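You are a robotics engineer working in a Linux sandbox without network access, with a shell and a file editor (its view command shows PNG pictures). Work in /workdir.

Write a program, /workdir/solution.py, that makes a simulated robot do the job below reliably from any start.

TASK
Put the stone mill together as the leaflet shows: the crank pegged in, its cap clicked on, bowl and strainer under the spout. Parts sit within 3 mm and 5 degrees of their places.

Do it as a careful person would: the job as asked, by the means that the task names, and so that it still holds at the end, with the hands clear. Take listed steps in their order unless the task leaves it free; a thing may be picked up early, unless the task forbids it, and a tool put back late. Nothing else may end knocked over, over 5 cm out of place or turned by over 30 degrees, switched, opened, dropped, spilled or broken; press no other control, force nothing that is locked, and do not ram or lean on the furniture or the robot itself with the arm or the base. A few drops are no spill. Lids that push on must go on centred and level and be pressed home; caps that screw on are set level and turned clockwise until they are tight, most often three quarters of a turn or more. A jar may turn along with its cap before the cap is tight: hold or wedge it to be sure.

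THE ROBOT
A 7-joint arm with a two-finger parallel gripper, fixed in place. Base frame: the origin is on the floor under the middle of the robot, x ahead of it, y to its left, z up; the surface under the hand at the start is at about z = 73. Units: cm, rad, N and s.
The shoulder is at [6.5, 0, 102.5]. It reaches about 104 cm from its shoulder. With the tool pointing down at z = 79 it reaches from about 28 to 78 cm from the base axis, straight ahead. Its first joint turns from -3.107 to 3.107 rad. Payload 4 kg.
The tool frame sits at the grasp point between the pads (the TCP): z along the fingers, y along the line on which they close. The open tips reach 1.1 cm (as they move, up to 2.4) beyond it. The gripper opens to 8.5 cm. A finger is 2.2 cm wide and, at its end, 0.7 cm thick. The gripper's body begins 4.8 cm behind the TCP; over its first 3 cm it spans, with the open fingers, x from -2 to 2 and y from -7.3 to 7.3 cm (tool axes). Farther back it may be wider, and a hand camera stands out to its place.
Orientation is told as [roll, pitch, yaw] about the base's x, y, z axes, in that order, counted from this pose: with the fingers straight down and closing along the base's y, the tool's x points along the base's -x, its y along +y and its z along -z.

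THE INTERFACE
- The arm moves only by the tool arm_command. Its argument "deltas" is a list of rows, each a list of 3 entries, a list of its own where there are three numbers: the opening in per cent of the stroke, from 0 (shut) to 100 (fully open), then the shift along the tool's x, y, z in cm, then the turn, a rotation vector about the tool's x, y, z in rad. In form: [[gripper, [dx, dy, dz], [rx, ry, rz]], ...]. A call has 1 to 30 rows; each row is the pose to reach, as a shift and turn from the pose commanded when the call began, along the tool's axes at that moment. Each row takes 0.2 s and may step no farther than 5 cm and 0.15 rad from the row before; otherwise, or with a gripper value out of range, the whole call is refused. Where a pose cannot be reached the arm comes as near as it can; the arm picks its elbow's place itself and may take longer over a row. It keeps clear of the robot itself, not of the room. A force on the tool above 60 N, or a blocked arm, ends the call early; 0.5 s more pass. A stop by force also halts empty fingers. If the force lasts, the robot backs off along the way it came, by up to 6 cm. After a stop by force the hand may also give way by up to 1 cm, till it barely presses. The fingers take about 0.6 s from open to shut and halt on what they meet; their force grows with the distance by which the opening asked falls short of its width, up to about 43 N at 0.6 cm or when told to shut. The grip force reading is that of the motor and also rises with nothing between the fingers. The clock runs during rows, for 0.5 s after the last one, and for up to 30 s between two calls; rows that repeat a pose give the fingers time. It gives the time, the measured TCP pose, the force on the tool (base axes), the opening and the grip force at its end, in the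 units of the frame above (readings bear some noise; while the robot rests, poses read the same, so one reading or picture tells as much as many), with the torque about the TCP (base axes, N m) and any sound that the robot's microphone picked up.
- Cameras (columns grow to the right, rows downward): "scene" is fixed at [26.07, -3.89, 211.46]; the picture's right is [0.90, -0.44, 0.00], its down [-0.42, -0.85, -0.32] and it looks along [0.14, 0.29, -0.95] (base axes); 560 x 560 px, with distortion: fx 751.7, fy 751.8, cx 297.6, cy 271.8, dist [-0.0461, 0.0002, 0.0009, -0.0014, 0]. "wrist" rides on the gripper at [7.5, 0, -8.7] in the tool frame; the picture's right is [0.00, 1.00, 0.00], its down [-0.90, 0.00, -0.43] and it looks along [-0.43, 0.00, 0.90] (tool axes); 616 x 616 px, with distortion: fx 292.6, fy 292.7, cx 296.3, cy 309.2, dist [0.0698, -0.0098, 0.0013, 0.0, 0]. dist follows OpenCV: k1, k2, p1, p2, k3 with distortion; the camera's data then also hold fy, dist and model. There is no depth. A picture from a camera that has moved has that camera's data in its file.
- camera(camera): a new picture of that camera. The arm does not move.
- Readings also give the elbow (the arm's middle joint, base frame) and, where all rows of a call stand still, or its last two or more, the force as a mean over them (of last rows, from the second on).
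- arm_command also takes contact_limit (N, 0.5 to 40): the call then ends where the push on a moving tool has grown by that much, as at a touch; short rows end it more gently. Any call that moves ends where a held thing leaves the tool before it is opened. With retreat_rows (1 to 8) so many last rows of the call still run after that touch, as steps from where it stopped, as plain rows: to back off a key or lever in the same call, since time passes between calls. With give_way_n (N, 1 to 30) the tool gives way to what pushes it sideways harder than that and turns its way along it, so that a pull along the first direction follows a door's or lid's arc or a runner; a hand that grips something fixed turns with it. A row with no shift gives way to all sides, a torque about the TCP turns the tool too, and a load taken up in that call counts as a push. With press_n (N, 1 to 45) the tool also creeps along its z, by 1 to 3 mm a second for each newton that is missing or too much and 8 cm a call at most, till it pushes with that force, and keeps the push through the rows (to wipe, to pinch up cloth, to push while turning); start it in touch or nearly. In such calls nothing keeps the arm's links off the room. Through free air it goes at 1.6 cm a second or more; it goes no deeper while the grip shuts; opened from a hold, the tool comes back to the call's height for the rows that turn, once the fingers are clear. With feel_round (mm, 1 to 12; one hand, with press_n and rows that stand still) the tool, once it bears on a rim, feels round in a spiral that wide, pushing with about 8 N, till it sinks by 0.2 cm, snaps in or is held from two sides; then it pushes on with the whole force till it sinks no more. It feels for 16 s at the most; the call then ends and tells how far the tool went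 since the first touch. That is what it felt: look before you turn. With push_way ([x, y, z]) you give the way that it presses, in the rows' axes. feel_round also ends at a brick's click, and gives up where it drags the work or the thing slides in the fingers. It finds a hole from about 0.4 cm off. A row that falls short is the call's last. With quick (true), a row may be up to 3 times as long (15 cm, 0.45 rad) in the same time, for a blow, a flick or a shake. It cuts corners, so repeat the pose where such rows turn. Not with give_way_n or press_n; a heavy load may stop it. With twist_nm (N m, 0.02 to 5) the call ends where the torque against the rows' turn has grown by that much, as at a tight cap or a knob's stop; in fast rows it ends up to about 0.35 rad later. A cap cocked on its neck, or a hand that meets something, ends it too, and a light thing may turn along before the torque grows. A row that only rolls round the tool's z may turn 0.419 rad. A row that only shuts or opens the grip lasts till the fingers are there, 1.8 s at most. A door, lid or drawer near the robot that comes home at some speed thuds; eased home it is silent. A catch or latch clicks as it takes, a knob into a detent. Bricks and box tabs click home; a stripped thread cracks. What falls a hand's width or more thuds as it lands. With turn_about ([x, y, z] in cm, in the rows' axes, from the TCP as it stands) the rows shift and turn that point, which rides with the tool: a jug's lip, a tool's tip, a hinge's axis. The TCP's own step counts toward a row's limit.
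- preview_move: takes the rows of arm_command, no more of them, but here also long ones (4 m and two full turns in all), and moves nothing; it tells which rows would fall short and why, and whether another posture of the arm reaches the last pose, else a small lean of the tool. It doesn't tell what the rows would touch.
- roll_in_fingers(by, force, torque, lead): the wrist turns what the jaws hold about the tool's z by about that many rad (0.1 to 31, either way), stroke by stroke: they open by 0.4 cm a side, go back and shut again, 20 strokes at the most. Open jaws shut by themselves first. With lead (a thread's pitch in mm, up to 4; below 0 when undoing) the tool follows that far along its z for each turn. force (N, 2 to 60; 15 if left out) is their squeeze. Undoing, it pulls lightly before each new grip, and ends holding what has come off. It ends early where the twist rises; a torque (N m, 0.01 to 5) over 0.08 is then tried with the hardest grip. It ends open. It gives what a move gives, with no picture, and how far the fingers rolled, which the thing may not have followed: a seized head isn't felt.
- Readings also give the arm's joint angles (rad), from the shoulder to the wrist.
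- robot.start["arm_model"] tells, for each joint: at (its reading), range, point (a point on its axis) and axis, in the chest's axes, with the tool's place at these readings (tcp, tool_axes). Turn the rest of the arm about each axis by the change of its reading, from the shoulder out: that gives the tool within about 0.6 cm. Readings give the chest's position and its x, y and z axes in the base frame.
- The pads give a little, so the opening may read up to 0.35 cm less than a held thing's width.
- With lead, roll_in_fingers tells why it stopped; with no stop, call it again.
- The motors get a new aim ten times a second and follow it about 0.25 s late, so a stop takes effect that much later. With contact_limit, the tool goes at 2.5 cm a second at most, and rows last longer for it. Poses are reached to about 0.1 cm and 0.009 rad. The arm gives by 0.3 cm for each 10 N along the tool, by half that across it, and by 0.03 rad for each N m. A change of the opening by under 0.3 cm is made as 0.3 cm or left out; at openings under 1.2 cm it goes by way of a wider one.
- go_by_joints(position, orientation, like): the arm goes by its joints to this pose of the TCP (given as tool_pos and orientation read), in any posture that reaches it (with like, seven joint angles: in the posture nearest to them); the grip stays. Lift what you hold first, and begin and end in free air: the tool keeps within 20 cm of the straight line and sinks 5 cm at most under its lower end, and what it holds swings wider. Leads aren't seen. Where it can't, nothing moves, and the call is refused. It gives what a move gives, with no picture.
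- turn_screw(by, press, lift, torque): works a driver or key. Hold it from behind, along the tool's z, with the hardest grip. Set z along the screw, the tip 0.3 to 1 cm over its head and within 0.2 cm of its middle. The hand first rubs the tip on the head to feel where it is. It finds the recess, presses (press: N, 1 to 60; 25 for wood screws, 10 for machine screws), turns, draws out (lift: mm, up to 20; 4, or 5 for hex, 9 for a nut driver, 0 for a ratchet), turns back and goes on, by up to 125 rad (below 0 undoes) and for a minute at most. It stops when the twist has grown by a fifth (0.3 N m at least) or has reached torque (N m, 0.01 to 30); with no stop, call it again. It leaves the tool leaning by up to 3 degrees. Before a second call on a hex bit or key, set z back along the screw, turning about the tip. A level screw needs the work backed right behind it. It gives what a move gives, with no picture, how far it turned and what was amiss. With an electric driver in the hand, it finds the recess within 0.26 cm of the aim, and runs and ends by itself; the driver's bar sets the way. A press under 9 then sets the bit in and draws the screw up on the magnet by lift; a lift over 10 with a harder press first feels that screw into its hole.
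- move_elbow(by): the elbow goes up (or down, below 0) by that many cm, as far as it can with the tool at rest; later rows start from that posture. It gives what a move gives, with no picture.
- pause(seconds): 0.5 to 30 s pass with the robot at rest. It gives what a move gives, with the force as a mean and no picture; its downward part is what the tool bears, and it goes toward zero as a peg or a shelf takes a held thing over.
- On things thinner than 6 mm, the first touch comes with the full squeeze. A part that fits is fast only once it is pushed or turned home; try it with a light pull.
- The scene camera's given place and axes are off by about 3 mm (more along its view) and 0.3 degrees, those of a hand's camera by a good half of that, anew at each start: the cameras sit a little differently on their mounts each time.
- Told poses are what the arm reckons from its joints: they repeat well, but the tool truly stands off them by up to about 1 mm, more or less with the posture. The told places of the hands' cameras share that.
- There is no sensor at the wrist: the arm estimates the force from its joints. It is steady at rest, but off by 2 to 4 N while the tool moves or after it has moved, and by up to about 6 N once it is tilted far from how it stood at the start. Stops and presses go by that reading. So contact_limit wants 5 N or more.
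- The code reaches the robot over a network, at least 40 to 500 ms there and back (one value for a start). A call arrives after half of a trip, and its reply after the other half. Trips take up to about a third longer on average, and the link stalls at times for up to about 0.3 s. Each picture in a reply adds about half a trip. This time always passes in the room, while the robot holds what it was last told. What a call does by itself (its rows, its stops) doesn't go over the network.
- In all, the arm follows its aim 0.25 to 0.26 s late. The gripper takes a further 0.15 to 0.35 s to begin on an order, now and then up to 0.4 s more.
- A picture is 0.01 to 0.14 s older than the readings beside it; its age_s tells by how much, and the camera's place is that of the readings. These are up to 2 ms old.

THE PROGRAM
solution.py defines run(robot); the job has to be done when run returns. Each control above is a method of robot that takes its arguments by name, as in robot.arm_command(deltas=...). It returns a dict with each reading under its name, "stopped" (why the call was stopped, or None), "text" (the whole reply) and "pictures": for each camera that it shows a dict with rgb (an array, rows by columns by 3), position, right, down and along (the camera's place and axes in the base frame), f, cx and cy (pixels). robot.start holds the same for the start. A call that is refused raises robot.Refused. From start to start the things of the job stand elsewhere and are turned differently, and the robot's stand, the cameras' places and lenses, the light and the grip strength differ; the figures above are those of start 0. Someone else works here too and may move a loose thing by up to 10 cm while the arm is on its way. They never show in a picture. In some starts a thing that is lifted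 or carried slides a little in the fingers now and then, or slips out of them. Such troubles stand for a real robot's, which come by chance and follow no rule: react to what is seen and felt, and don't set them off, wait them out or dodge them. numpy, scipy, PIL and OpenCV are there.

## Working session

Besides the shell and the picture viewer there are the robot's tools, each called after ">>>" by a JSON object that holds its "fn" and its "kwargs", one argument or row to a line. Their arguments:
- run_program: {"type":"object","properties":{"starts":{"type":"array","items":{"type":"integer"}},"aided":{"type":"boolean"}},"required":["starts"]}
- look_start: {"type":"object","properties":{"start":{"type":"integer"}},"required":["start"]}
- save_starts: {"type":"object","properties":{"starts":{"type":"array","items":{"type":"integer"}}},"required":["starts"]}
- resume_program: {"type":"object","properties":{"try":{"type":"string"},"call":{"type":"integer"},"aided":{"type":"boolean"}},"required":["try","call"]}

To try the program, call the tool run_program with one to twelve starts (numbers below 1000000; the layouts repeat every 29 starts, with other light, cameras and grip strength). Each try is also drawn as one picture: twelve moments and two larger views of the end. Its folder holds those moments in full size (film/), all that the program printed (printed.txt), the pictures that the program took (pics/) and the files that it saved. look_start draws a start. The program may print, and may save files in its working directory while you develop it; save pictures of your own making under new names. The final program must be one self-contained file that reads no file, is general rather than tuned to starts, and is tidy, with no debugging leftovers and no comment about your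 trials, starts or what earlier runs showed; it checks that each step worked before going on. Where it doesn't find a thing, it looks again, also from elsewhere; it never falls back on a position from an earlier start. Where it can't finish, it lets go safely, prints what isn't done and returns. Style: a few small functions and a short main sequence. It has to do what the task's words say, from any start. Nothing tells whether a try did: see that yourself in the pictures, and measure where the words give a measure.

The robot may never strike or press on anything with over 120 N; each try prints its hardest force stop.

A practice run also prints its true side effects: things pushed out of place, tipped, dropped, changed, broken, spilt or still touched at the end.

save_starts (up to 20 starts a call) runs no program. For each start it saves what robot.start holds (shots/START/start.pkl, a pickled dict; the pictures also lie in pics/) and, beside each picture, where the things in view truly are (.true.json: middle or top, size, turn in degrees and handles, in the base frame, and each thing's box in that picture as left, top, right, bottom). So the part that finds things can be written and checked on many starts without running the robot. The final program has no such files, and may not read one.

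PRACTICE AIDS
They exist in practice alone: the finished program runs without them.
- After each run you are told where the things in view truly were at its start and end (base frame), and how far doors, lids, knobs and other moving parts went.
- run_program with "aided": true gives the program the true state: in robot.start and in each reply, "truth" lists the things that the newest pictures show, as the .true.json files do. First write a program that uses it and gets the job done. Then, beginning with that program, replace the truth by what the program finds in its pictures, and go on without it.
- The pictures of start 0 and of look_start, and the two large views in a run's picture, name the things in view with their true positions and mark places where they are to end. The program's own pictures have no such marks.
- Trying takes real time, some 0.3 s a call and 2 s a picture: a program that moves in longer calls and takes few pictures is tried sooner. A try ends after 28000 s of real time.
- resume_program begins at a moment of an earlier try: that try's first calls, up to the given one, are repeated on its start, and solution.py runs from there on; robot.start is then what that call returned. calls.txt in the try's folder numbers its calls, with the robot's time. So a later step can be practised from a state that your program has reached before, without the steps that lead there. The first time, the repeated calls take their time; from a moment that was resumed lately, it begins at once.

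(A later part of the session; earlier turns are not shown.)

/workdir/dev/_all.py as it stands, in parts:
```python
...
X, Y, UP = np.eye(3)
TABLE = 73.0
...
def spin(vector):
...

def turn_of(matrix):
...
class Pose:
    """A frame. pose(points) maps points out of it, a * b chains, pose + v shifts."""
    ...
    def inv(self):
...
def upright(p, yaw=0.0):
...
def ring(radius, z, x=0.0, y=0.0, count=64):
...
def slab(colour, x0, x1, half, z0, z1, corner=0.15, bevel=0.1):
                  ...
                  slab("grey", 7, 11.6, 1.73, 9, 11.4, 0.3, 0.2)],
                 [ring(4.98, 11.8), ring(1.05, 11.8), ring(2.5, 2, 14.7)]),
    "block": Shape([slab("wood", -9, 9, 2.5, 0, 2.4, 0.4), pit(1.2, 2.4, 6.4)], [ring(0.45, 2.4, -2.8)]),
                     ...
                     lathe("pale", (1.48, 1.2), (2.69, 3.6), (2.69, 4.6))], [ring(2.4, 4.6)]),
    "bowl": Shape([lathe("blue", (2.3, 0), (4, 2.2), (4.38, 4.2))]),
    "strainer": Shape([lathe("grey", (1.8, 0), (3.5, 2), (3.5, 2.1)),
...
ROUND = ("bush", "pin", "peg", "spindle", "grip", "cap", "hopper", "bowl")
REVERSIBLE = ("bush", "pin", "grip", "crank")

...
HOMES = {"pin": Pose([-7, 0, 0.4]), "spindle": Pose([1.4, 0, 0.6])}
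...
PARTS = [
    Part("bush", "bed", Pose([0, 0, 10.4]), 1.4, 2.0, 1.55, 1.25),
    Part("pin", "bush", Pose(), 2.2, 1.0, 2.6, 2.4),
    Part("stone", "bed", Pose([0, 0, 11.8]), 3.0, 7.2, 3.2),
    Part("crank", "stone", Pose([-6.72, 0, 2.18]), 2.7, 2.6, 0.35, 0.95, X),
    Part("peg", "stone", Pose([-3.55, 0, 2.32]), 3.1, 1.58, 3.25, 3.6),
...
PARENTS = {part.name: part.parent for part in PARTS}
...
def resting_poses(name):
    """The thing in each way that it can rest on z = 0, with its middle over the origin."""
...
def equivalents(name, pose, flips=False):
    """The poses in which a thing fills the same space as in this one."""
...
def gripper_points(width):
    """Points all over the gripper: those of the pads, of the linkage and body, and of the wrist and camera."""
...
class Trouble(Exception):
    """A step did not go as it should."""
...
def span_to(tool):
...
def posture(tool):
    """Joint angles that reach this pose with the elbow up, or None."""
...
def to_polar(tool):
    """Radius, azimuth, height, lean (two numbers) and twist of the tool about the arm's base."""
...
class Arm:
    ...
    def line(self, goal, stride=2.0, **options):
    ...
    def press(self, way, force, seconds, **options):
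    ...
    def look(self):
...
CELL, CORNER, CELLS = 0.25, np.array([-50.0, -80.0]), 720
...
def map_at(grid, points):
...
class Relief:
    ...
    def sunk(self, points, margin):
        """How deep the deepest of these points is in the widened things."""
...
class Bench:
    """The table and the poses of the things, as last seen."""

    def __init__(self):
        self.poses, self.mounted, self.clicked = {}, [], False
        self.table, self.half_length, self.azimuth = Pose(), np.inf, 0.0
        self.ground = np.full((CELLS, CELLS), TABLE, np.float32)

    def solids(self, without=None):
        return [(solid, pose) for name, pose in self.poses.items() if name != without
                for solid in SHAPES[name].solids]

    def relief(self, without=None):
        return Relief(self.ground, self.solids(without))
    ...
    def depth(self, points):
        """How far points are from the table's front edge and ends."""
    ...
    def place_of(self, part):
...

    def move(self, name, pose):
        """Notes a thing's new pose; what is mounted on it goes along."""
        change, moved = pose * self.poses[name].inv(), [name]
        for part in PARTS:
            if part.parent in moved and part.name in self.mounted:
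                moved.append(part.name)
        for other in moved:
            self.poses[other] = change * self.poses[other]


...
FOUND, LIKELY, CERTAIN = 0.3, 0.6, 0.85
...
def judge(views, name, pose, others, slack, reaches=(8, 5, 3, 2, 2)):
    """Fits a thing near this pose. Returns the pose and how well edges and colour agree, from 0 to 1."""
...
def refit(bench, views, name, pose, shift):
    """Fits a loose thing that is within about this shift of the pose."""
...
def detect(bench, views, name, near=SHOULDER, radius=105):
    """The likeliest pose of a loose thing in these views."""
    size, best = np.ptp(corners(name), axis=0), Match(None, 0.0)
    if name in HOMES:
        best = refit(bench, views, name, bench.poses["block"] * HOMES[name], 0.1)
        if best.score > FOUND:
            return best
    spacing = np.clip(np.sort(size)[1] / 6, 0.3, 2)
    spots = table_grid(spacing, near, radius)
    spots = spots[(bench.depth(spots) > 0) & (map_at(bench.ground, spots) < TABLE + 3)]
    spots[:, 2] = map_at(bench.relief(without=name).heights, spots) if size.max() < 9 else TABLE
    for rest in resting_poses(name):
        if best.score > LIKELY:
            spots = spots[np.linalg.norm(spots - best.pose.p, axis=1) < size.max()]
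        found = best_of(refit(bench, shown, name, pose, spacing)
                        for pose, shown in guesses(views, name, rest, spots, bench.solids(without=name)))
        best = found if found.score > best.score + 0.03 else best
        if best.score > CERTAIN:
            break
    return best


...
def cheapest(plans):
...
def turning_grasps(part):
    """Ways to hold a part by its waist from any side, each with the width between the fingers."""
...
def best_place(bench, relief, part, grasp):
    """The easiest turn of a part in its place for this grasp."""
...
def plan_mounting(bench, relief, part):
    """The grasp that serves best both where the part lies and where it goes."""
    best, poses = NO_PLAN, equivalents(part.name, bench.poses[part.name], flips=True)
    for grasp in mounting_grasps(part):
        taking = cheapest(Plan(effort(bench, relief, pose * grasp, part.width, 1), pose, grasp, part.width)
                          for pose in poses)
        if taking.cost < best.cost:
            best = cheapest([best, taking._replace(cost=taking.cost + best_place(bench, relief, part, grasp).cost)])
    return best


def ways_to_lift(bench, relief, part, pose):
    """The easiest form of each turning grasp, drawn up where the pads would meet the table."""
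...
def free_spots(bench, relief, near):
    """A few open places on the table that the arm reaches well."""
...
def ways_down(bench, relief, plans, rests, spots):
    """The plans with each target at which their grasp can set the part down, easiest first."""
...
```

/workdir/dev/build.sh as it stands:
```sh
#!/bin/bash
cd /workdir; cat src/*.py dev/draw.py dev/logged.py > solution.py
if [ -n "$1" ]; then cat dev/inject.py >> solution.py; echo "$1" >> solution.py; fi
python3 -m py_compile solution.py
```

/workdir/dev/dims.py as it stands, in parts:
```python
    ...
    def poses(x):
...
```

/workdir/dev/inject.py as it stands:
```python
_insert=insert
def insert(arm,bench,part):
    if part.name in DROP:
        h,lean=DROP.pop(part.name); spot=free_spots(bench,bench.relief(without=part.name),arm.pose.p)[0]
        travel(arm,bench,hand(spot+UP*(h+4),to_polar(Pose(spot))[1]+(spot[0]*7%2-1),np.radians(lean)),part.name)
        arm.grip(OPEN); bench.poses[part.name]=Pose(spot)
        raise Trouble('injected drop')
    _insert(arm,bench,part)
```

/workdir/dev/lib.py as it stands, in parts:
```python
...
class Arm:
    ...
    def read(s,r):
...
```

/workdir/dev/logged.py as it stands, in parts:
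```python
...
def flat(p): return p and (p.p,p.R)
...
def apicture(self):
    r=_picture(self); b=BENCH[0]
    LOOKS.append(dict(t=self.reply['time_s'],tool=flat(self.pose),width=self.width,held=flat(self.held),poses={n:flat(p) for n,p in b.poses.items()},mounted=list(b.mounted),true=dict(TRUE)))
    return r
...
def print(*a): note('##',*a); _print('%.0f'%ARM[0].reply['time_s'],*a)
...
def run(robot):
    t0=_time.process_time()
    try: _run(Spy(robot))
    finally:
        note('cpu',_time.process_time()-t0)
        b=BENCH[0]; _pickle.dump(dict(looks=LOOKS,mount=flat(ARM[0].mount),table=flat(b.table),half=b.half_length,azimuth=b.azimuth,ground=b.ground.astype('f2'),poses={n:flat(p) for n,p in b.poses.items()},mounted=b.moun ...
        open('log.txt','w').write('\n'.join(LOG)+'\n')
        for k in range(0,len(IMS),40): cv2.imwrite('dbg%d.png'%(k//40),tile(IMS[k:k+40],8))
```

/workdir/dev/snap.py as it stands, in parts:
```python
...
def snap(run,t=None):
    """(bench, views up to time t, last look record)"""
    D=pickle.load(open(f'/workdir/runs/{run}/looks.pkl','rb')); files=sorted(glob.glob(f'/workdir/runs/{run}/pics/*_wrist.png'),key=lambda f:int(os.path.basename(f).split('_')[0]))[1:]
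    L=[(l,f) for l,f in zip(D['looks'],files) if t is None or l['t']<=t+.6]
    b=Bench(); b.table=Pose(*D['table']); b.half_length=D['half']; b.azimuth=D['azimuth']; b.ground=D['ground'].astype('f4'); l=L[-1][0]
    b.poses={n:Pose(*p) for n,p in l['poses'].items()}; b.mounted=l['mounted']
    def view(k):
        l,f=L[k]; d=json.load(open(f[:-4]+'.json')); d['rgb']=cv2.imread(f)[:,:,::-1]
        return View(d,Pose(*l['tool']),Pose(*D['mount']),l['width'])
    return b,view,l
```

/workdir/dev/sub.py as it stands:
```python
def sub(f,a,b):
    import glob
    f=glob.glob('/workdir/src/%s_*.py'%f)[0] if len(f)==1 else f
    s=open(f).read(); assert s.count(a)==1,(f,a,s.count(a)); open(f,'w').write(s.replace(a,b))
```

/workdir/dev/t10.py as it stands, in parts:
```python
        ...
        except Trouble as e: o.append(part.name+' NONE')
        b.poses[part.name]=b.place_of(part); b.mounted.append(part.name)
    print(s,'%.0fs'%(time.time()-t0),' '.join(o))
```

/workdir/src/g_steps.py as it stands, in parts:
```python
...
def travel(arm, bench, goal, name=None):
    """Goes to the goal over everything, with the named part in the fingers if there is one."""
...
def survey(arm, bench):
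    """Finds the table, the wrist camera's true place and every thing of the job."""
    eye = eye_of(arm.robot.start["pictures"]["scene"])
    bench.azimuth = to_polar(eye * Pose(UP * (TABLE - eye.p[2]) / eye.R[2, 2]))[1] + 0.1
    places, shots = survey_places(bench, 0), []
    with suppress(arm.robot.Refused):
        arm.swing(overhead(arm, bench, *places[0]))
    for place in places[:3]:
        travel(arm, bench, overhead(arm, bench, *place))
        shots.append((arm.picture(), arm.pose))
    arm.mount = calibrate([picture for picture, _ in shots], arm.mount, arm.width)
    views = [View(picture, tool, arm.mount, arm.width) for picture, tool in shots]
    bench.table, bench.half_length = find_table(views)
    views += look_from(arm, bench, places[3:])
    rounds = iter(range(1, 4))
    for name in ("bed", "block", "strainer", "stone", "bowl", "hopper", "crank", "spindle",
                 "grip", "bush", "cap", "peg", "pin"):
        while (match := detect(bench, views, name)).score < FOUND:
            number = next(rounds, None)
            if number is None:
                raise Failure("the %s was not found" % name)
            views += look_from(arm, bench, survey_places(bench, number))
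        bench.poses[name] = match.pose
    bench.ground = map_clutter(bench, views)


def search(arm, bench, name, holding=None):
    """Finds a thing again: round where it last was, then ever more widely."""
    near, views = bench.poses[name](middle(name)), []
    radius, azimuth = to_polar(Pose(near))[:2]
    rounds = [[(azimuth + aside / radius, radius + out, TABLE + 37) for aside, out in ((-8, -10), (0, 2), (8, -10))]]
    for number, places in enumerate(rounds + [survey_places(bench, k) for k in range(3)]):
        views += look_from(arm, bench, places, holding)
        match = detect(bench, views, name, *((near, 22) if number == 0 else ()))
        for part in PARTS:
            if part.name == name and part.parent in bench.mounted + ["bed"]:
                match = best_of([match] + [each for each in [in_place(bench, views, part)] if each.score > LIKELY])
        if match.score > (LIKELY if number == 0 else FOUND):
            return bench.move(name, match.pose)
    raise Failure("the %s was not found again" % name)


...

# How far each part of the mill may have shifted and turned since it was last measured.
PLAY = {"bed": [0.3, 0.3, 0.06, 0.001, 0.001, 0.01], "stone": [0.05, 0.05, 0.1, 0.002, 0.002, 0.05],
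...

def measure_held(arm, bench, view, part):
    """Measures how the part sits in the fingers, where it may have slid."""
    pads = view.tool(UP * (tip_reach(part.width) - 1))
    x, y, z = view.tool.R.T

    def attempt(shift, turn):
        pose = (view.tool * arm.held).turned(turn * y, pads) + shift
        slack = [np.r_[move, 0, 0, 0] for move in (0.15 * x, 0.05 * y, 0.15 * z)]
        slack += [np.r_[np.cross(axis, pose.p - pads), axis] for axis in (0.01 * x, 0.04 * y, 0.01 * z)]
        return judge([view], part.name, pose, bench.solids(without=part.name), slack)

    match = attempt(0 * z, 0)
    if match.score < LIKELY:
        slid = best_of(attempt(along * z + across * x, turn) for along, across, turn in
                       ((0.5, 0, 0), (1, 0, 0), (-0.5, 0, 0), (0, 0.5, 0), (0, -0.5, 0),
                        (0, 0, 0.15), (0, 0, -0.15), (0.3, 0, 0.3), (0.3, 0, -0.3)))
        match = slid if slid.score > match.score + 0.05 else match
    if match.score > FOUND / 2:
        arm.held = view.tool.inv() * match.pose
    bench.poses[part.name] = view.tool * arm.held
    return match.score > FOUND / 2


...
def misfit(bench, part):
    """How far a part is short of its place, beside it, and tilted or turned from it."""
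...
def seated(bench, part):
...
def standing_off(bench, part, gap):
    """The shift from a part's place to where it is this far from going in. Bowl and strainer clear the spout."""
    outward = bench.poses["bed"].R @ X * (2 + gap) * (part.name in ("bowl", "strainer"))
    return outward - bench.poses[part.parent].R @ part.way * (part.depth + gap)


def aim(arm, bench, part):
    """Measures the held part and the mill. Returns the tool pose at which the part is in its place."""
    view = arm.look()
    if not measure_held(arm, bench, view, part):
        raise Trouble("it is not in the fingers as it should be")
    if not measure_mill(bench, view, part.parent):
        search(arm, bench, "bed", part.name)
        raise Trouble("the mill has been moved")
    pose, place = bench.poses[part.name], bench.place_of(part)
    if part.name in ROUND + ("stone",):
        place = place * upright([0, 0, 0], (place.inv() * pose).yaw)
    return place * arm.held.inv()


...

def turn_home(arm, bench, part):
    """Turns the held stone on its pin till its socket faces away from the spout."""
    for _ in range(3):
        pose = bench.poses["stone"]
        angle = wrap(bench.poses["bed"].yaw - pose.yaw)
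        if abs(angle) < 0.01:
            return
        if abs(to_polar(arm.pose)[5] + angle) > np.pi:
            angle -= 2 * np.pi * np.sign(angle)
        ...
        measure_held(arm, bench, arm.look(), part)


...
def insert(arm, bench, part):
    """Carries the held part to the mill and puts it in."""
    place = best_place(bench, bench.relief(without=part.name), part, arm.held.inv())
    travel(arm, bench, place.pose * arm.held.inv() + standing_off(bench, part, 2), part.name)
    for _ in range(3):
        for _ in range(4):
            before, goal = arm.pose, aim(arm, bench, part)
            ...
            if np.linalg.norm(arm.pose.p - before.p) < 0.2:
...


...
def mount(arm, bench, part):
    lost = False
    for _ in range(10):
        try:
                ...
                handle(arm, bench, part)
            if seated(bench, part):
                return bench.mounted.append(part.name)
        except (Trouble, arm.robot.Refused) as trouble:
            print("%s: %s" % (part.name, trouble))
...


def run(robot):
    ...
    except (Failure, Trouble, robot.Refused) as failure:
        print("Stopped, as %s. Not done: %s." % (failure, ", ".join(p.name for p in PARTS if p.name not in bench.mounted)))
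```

View /workdir/pics/a.png

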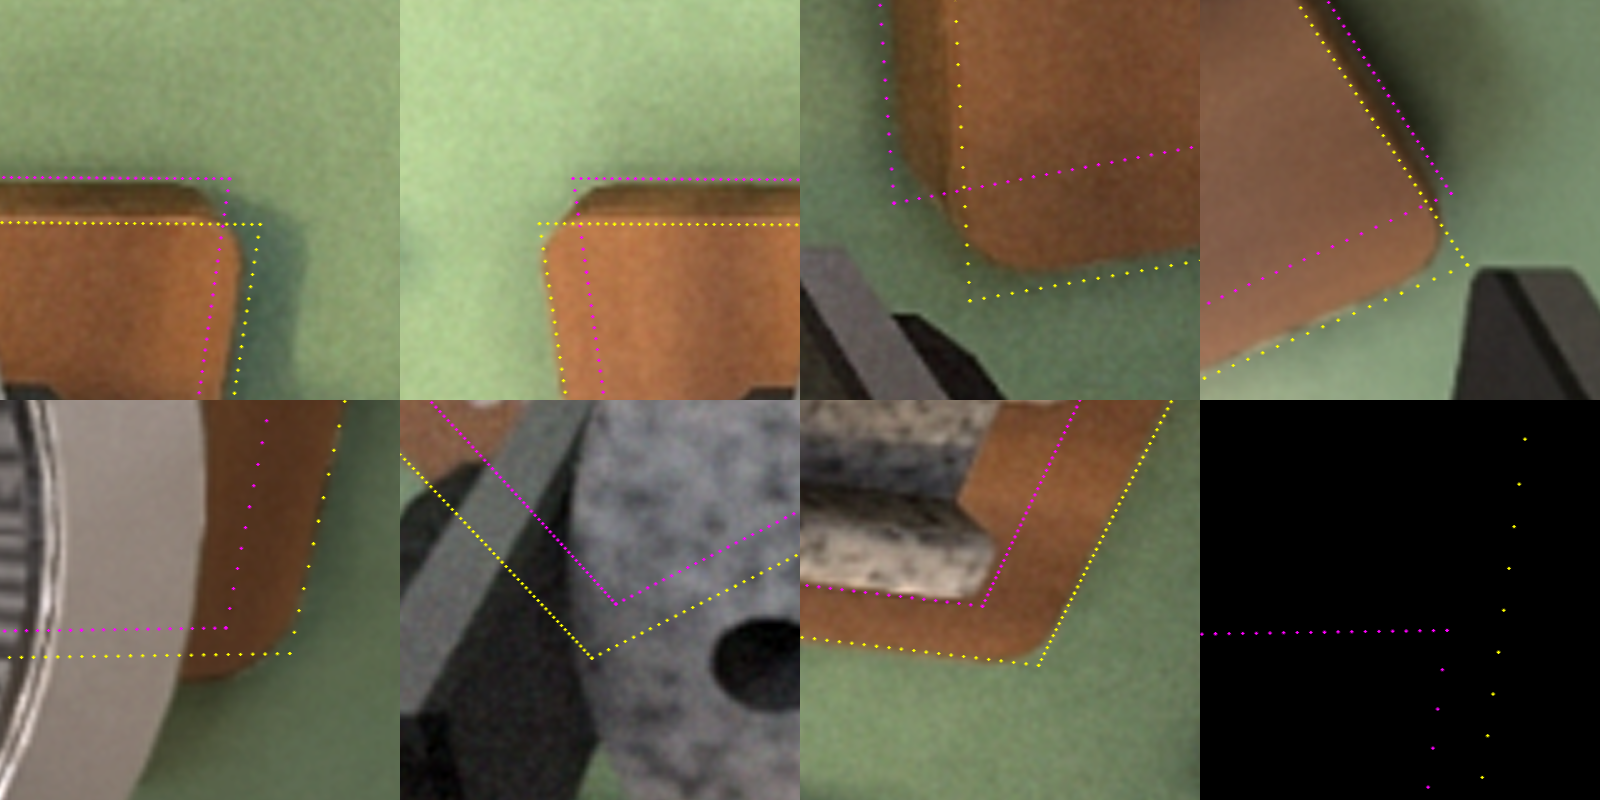

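```bash
cd /workdir && python3 - <<'E'
import sys; sys.path.insert(0,'dev')
from sub import sub
sub('b','(4, 2.2), (4.38, 4.2)','(3.95, 2.2), (4.35, 4.2)')
sub('b','ring(2.5, 2, 14.7)]),','ring(2.5, 2, 14.7),\n                  slab(None, -9.45, 20.45, 8.75, 1.95, 1.95, 1, 0).points]),')
sub('e','''    """The table and the poses of the things, as last seen."""

    def __init__(self):
        self.poses, self.mounted, self.clicked = {}, [], False
''','''    """The table and the poses of the things, as last seen. seats: the bed's pose, and each mounted part's on its parent."""

    def __init__(self):
        self.poses, self.seats, self.clicked = {}, {}, False
''')
sub('e','part.name in self.mounted','part.name in self.seats')
sub('e','''    if name in HOMES:
        best = refit(bench, views, name, bench.poses["block"] * HOMES[name], 0.1)
        if best.score > FOUND:
            return best
''','''    if name in HOMES:
        best = refit(bench, views, name, bench.poses["block"] * HOMES[name], 0.1)
    if name == "bed" and name in bench.poses:
        best = refit(bench, views, name, bench.poses[name], 0.3)
    if best.score > (FOUND + LIKELY) / 2:
        return best
''')
s=open('src/g_steps.py').read()
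a=s.index('# How far each part of the mill'); b=s.index('def measure_held(')
s=s[:a]+'''# How far each part of the mill may be shifted and turned from its seat.
PLAY = {"bed": [0.15, 0.15, 0.06, 0.001, 0.001, 0.005], "stone": [0.05, 0.05, 0.05, 0.002, 0.002, 0.05],
        "crank": [0.15, 0.15, 0.05, 0.005, 0.005, 0.02], "spindle": [0.05, 0.05, 0.03, 0.01, 0.01, 0]}


def measure_mill(bench, view, name):
    """Measures the bed and each part on it up to the named one. Tells whether that one was seen."""
    pose = bench.seats[name]
    if name != "bed":
        measure_mill(bench, view, PARENTS[name])
        pose = bench.poses[PARENTS[name]] * pose
    if name == "stone":
        pose = pose * upright([0, 0, 0], bench.poses[name].yaw - pose.yaw)
    match = judge([view], name, pose, bench.solids(without=name), PLAY.get(name, [0.07, 0.07, 0.03, 0, 0, 0]),
                  (4, 3, 2, 2) if name == "bed" else (8, 5, 3, 2, 2))
    bench.move(name, match.pose if match.score > FOUND else pose)
    return match.score > FOUND


'''+s[b:]
a=s.index('def aim('); b=s.index('def turn_home(')
s=s[:a]+'''def carry_to_mill(arm, bench, part):
    """Brings the held part near its place. Tells whether the mill is seen where it was."""
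    place = best_place(bench, bench.relief(without=part.name), part, arm.held.inv())
    if not place.pose:
        raise Trouble("it cannot go in as it is held")
    travel(arm, bench, place.pose * arm.held.inv() + standing_off(bench, part, 2), part.name)
    bench.poses[part.name] = arm.pose * arm.held
    return measure_mill(bench, arm.look(), "bed")


def aim(arm, bench, part):
    """Measures the held part and the mill. Returns the tool pose at which the part is in its place."""
    view = arm.look()
    if not measure_held(arm, bench, view, part):
        raise Trouble("it is not in the fingers as it should be")
    measure_mill(bench, view, part.parent)
    pose, place = bench.poses[part.name], bench.place_of(part)
    if part.name in ROUND + ("stone",):
        place = place * upright([0, 0, 0], (place.inv() * pose).yaw)
    return place * arm.held.inv()


def push_in(arm, bench, part, goal):
    """Pushes the held part toward its place and tells whether it got there."""
    way = bench.poses[part.parent].R @ part.way
    arm.line(goal + way * 0.3, 0.15, contact_limit=5 if part.name in DISHES else 8)
    if part.name not in DISHES:
        if (goal.p - arm.pose.p) @ way > 0.3:
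            arm.press(way, 12, 2)
        if (goal.p - arm.pose.p) @ way > max(part.depth - 0.6, 0.4):
            arm.press(way, 10, 2, feel_round=4)
            arm.line(Pose(goal.p + way * (way @ (arm.pose.p - goal.p)), goal.R), 0.15, contact_limit=8)
    measure_held(arm, bench, arm.look(), part)
    return misfit(bench, part)[0] < 0.4


'''+s[b:]
open('src/g_steps.py','w').write(s)
sub('g','''    place = best_place(bench, bench.relief(without=part.name), part, arm.held.inv())
    travel(arm, bench, place.pose * arm.held.inv() + standing_off(bench, part, 2), part.name)
    for _ in range(3):
        for _''','''    if not carry_to_mill(arm, bench, part):
        search(arm, bench, "bed", part.name)
        bench.seats["bed"] = bench.poses["bed"]
        carry_to_mill(arm, bench, part)
    for _ in range(3):
        for _''')
sub('g','(part.name in ("bowl", "strainer"))','(part.name in DISHES)')
sub('b','REVERSIBLE =','DISHES = ("bowl", "strainer")\nREVERSIBLE =')
sub('g','''    bench.ground = map_clutter''','''    bench.seats["bed"] = bench.poses["bed"]
    bench.ground = map_clutter''')
sub('g','part.parent in bench.mounted + ["bed"]','part.parent in bench.seats')
sub('g','''            if seated(bench, part):
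                return bench.mounted.append(part.name)
''','''            if seated(bench, part):
                return bench.settle(part)
''')
sub('g','p.name not in bench.mounted','p.name not in bench.seats')
sub('g','for _ in range(10):','for _ in range(14):')
sub('e','''    def move(self, name, pose):''','''    def settle(self, part):
        """Notes a part as mounted. It lies no deeper than its place, whatever it seems to."""
        parent = self.poses[part.parent]
        seat = parent.inv() * self.poses[part.name]
        self.seats[part.name] = seat + part.way * -max(0, (seat.p - part.place.p) @ part.way)
        self.poses[part.name] = parent * self.seats[part.name]

    def move(self, name, pose):''')
sub('f','''        if taking.cost < best.cost:
            best = cheapest([best, taking._replace(cost=taking.cost + best_place(bench, relief, part, grasp).cost)])
''','''        if taking.cost < best.cost:
            blind = grasp.R[0, 0] * {"crank": -1, "strainer": 1}.get(part.name, 0) > 0
            cost = taking.cost + 3 * blind + best_place(bench, relief, part, grasp).cost
            best = cheapest([best, taking._replace(cost=cost)])
''')
sub('dev/logged.py','mounted=list(b.mounted)','seats={n:flat(p) for n,p in b.seats.items()}')
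sub('dev/logged.py',',mounted=b.mounted','')
sub('dev/snap.py',"b.mounted=l['mounted']","b.seats={n:Pose(*p) for n,p in l.get('seats',{}).items()}")
sub('dev/t10.py',"b.mounted.append(part.name)","b.settle(part)")
E
cat > dev/t14.py <<'E'
from snap import *
b,view,l=snap('017_start38',700); part=PARTS[6]; print(b.poses['grip'],to_polar(b.poses['grip'])[0]); rel=b.relief(without='grip')
w=ways_to_lift(b,rel,part,b.poses['grip']); print(len(w),[(round(p.cost,1),round(np.degrees(np.pi-(p.pose*p.grasp).tilt))) for p in w]); sp=free_spots(b,rel,b.poses['grip'].p); print(sp)
print(ways_down(b,rel,w,resting_poses('grip')[:1],sp)[:1])
im=cv2.applyColorMap(((rel.heights-TABLE)*12).clip(0,255).astype('u1'),cv2.COLORMAP_JET)
c=lambda p: tuple(((np.array(p[:2])-CORNER)/CELL).astype(int)[::-1].tolist())
cv2.line(im,c(b.poses['grip'].p),c(b.poses['grip'](5*UP)),(255,255,255),8); x,y=c(b.poses['bed'].p)
cv2.imwrite('pics/a.png',cv2.getRectSubPix(im,(400,400),(x,y))[::-1,::-1])
E
python3 dev/t14.py; dev/build.sh
```

```text
(37.31 68.37 74.28 yaw 23.5 tilt 89.9) 75.19976496473502
0 []
[array([38., 34., 73.]), array([47., 26., 73.]), array([27., 57., 73.])]
[]
```

```bash
cd /workdir && cat >> dev/t14.py <<'E'
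P=b.poses['grip']; print(P.R[:,2],map_at(rel.heights,P.p),b.depth(P.p))
for grasp,width in turning_grasps(part)[:48:3]:
  for each in equivalents('grip',P,True)[:24]:
    tool=each*grasp
    if tool.R[2,2]<-.35 and abs(tool.R[2,1])<.3:
        pads=tool(gripper_points(2.6)[0]); print(tool.R[:,2],'%.2f'%rel.sunk(pads,.25),span_to(tool),bool(posture(tool)),[rel.sunk(tool(p),.25).round(1) for p in gripper_points(4.2)])
E
python3 dev/t14.py | tail -n +5 | head -12
```

```text
[ 0.23 -0.53  0.  ] 73.0 36.33179413458611
```

View /workdir/pics/a.png

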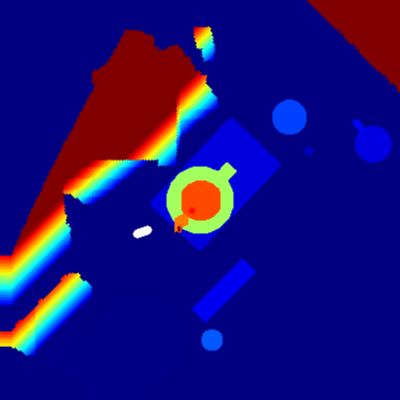

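```bash
cd /workdir && python3 - <<'E'
import sys; sys.path.insert(0,'dev')
from sub import sub
sub('e','''        change, moved = pose * self.poses[name].inv(), [name]
        for part in PARTS:
            if part.parent in moved and part.name in self.seats:
                moved.append(part.name)
        for other in moved:
            self.poses[other] = change * self.poses[other]
''','''        for part in PARTS:
            if part.parent == name and part.name in self.seats:
                self.move(part.name, pose * self.poses[name].inv() * self.poses[part.name])
        self.poses[name] = Pose(pose.p, spin(turn_of(pose.R)))
''')
E
dev/build.sh
```

```text
(no output)
```

>>> {"fn": "run_program", "kwargs": {
  "starts": [31,34,38],
  "aided": true
}}

```text
start 31: the program ran to its end; ended at 569 s after 280 calls; force stops 0; side effects: none; picture: runs/018_start31/film.png
truly, at the start (base frame, cm): mill bed middle [68.9, -13.6, 78.9], turned -91.0 degrees; bronze bush middle [53.1, -13.1, 74.1], turned 74.0 degrees; pivot pin middle [44.6, 19.9, 75.6], turned -92.0 degrees; upper millstone middle [73.3, 15.1, 75.7], turned -82.0 degrees; crank arm middle [45.7, -4.4, 74.0], turned 71.0 degrees; locking peg middle [51.3, 2.2, 75.1], turned -27.0 degrees; crank spindle middle [44.3, 11.5, 77.7], turned -92.0 degrees; crank grip middle [55.7, 12.3, 75.5], turned -118.0 degrees; bean hopper middle [45.8, 27.5, 75.6], turned -145.0 degrees; soy milk bowl middle [71.5, -39.5, 75.1], turned -68.0 degrees; strainer middle [48.4, -33.5, 74.4], turned 85.0 degrees; spindle cap middle [59.7, -34.6, 73.7], turned -134.0 degrees; peg block middle [44.3, 12.9, 74.2], turned -92.0 degrees
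truly, at the end (base frame, cm): mill bed middle [68.9, -13.6, 78.9], turned -91.0 degrees; upper millstone middle [68.9, -8.3, 87.5], turned -91.0 degrees; crank arm middle [69.0, -1.6, 87.9], turned -91.0 degrees; locking peg middle [68.9, -4.8, 89.4], turned -41.0 degrees; crank grip middle [69.0, 1.4, 91.8], turned 153.0 degrees; bean hopper middle [68.8, -11.0, 91.3], turned 168.0 degrees; soy milk bowl middle [68.7, -22.7, 76.6], turned 26.0 degrees; strainer middle [68.7, -24.3, 78.2], turned -91.0 degrees; spindle cap middle [69.0, 1.6, 95.2], turned -96.0 degrees; mill leaflet middle [94.2, -0.6, 86.3], turned -93.0 degrees
truly, parts that move: red cake box lid flap turns from 90 (shut) to 0 (open) degrees: -0 at the start, -0 to -0 on the way, 0 at the end; red cake box right lid wing turns from 90 (shut) to 0 (open) degrees: 0 at the start, 0 to 0 on the way, 0 at the end; red cake box lid turns from 90 (shut) to 0 (open) degrees: -0 at the start, -0 to -0 on the way, -0 at the end; red cake box left lid wing turns from 90 (shut) to 0 (open) degrees: 0 at the start, 0 to 0 on the way, 0 at the end
69 bush: it slipped out of the fingers
220 crank: it is not where it was
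569 The mill is put together.

start 34: the program ran to its end; ended at 820 s after 403 calls; force stops 0; side effects: none; picture: runs/018_start34/film.png
truly, at the start (base frame, cm): mill bed middle [60.4, 32.1, 78.9], turned -137.0 degrees; bronze bush middle [31.8, 40.2, 74.1], turned 12.0 degrees; pivot pin middle [25.4, 38.1, 75.6], turned -44.0 degrees; upper millstone middle [39.7, 48.3, 75.7], turned -85.0 degrees; crank arm middle [41.7, 19.9, 74.0], turned -108.0 degrees; locking peg middle [31.7, 56.1, 75.1], turned 167.0 degrees; crank spindle middle [31.5, 32.3, 77.7], turned -44.0 degrees; crank grip middle [46.6, 38.0, 75.5], turned -153.0 degrees; bean hopper middle [23.4, 27.4, 75.3], turned 26.0 degrees; soy milk bowl middle [73.7, 18.5, 75.1], turned 125.0 degrees; strainer middle [54.3, 3.0, 74.4], turned -15.0 degrees; spindle cap middle [67.8, 12.3, 73.7], turned 42.0 degrees; red cake box right lid wing middle [11.0, 47.3, 73.1], turned to 0.0 degrees (shut 90.0, open 0.0); red cake box right back ear middle [2.9, 54.0, 73.1], turned to 0.0 degrees (shut 90.0, open 0.0); red cake box lid flap middle [24.0, 47.1, 73.1], turned to 0.0 degrees (shut 90.0, open 0.0); red cake box lid middle [17.2, 53.9, 73.1], turned to 0.0 degrees (shut 90.0, open 0.0)
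truly, at the end (base frame, cm): mill bed middle [60.3, 32.1, 78.9], turned -137.0 degrees; upper millstone middle [64.4, 36.1, 87.5], turned -135.0 degrees; crank arm middle [69.2, 40.9, 87.9], turned -135.0 degrees; locking peg middle [66.9, 38.6, 89.4], turned 129.0 degrees; crank grip middle [71.4, 43.1, 91.8], turned -62.0 degrees; bean hopper middle [62.5, 34.2, 91.3], turned -2.0 degrees; soy milk bowl middle [53.7, 25.9, 76.6], turned 124.0 degrees; strainer middle [52.6, 24.9, 78.2], turned -137.0 degrees; spindle cap middle [71.4, 43.2, 95.2], turned 50.0 degrees; peg block middle [30.5, 33.4, 74.2], turned -43.0 degrees; red cake box lid flap middle [24.0, 47.1, 73.1], turned to 0.0 degrees (shut 90.0, open 0.0); mill leaflet middle [79.3, 51.1, 86.3], turned -45.0 degrees
truly, parts that move: red cake box right lid wing turns from 90 (shut) to 0 (open) degrees: 0 at the start, 0 to 0 on the way, 0 at the end; red cake box right back ear turns from 90 (shut) to 0 (open) degrees: 0 at the start, 0 to 0 on the way, 0 at the end; red cake box lid flap turns from 90 (shut) to 0 (open) degrees: 0 at the start, 0 to 0 on the way, 0 at the end; red cake box lid turns from 90 (shut) to 0 (open) degrees: 0 at the start, 0 to 0 on the way, 0 at the end; red cake box left lid wing turns from 90 (shut) to 0 (open) degrees: 0 at the start, 0 to 0 on the way, 0 at the end
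258 crank: it does not go in
465 peg: it does not go in
820 The mill is put together.

start 38: the program ran to its end; ended at 517 s after 265 calls; force stops 0; side effects: none; picture: runs/018_start38/film.png
truly, at the start (base frame, cm): mill bed middle [49.8, 48.8, 78.9], turned -43.0 degrees; bronze bush middle [29.6, 34.1, 74.1], turned 48.0 degrees; pivot pin middle [18.2, 51.5, 75.6], turned -45.0 degrees; upper millstone middle [33.1, 70.6, 75.7], turned 3.0 degrees; crank arm middle [47.8, 27.5, 74.0], turned -57.0 degrees; locking peg middle [27.5, 61.0, 75.1], turned -85.0 degrees; crank spindle middle [24.2, 45.5, 77.7], turned -45.0 degrees; crank grip middle [45.4, 17.3, 75.5], turned -169.0 degrees; bean hopper middle [10.7, 49.5, 75.3], turned -145.0 degrees; soy milk bowl middle [66.4, 30.1, 75.1], turned -163.0 degrees; strainer middle [60.9, 10.1, 74.4], turned 38.0 degrees; spindle cap middle [58.0, 25.3, 73.7], turned -161.0 degrees; peg block middle [23.2, 46.5, 74.2], turned -45.0 degrees; red cake box right lid wing middle [3.9, 61.4, 73.1], turned to 0.0 degrees (shut 90.0, open 0.0)
truly, at the end (base frame, cm): mill bed middle [49.8, 48.8, 78.9], turned -43.0 degrees; upper millstone middle [45.7, 52.5, 87.5], turned -45.0 degrees; crank arm middle [41.0, 57.3, 87.9], turned -47.0 degrees; locking peg middle [43.2, 55.0, 89.4], turned -119.0 degrees; crank grip middle [39.0, 59.7, 91.8], turned -97.0 degrees; bean hopper middle [47.7, 50.6, 91.3], turned -177.0 degrees; strainer middle [57.7, 41.6, 78.2], turned -43.0 degrees; spindle cap middle [38.9, 59.7, 95.2], turned -106.0 degrees; mill leaflet middle [64.3, 69.3, 86.3], turned -52.0 degrees; peg block middle [23.3, 46.5, 74.2], turned -45.0 degrees
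truly, parts that move: red cake box right lid wing turns from 90 (shut) to 0 (open) degrees: 0 at the start, 0 to 0 on the way, 0 at the end; red cake box lid flap turns from 90 (shut) to 0 (open) degrees: 0 at the start, 0 to 0 on the way, 0 at the end; red cake box lid turns from 90 (shut) to 0 (open) degrees: 0 at the start, 0 to 0 on the way, 0 at the end; red cake box left lid wing turns from 90 (shut) to 0 (open) degrees: 0 at the start, 0 to 0 on the way, 0 at the end
128 stone: the fingers cannot get at it
516 The mill is put together.
```

```bash
cd /workdir && ls && wc -l src/*.py && ls runs | tail -20
```

```text
__pycache__
dev
pics
runs
shots
solution.py
src
start0
  148 src/a_geometry.py
  132 src/b_things.py
  172 src/c_vision.py
  129 src/d_arm.py
  287 src/e_bench.py
  205 src/f_plan.py
  397 src/g_steps.py
 1470 total
009_start14
010_start13
010_start16
010_start8
011_start30
011_start39
011_start41
012_start30
013_start30
014_start31
014_start32
015_start32
016_start32
017_start31
017_start34
017_start38
018_start31
018_start34
018_start38
resume.py
```

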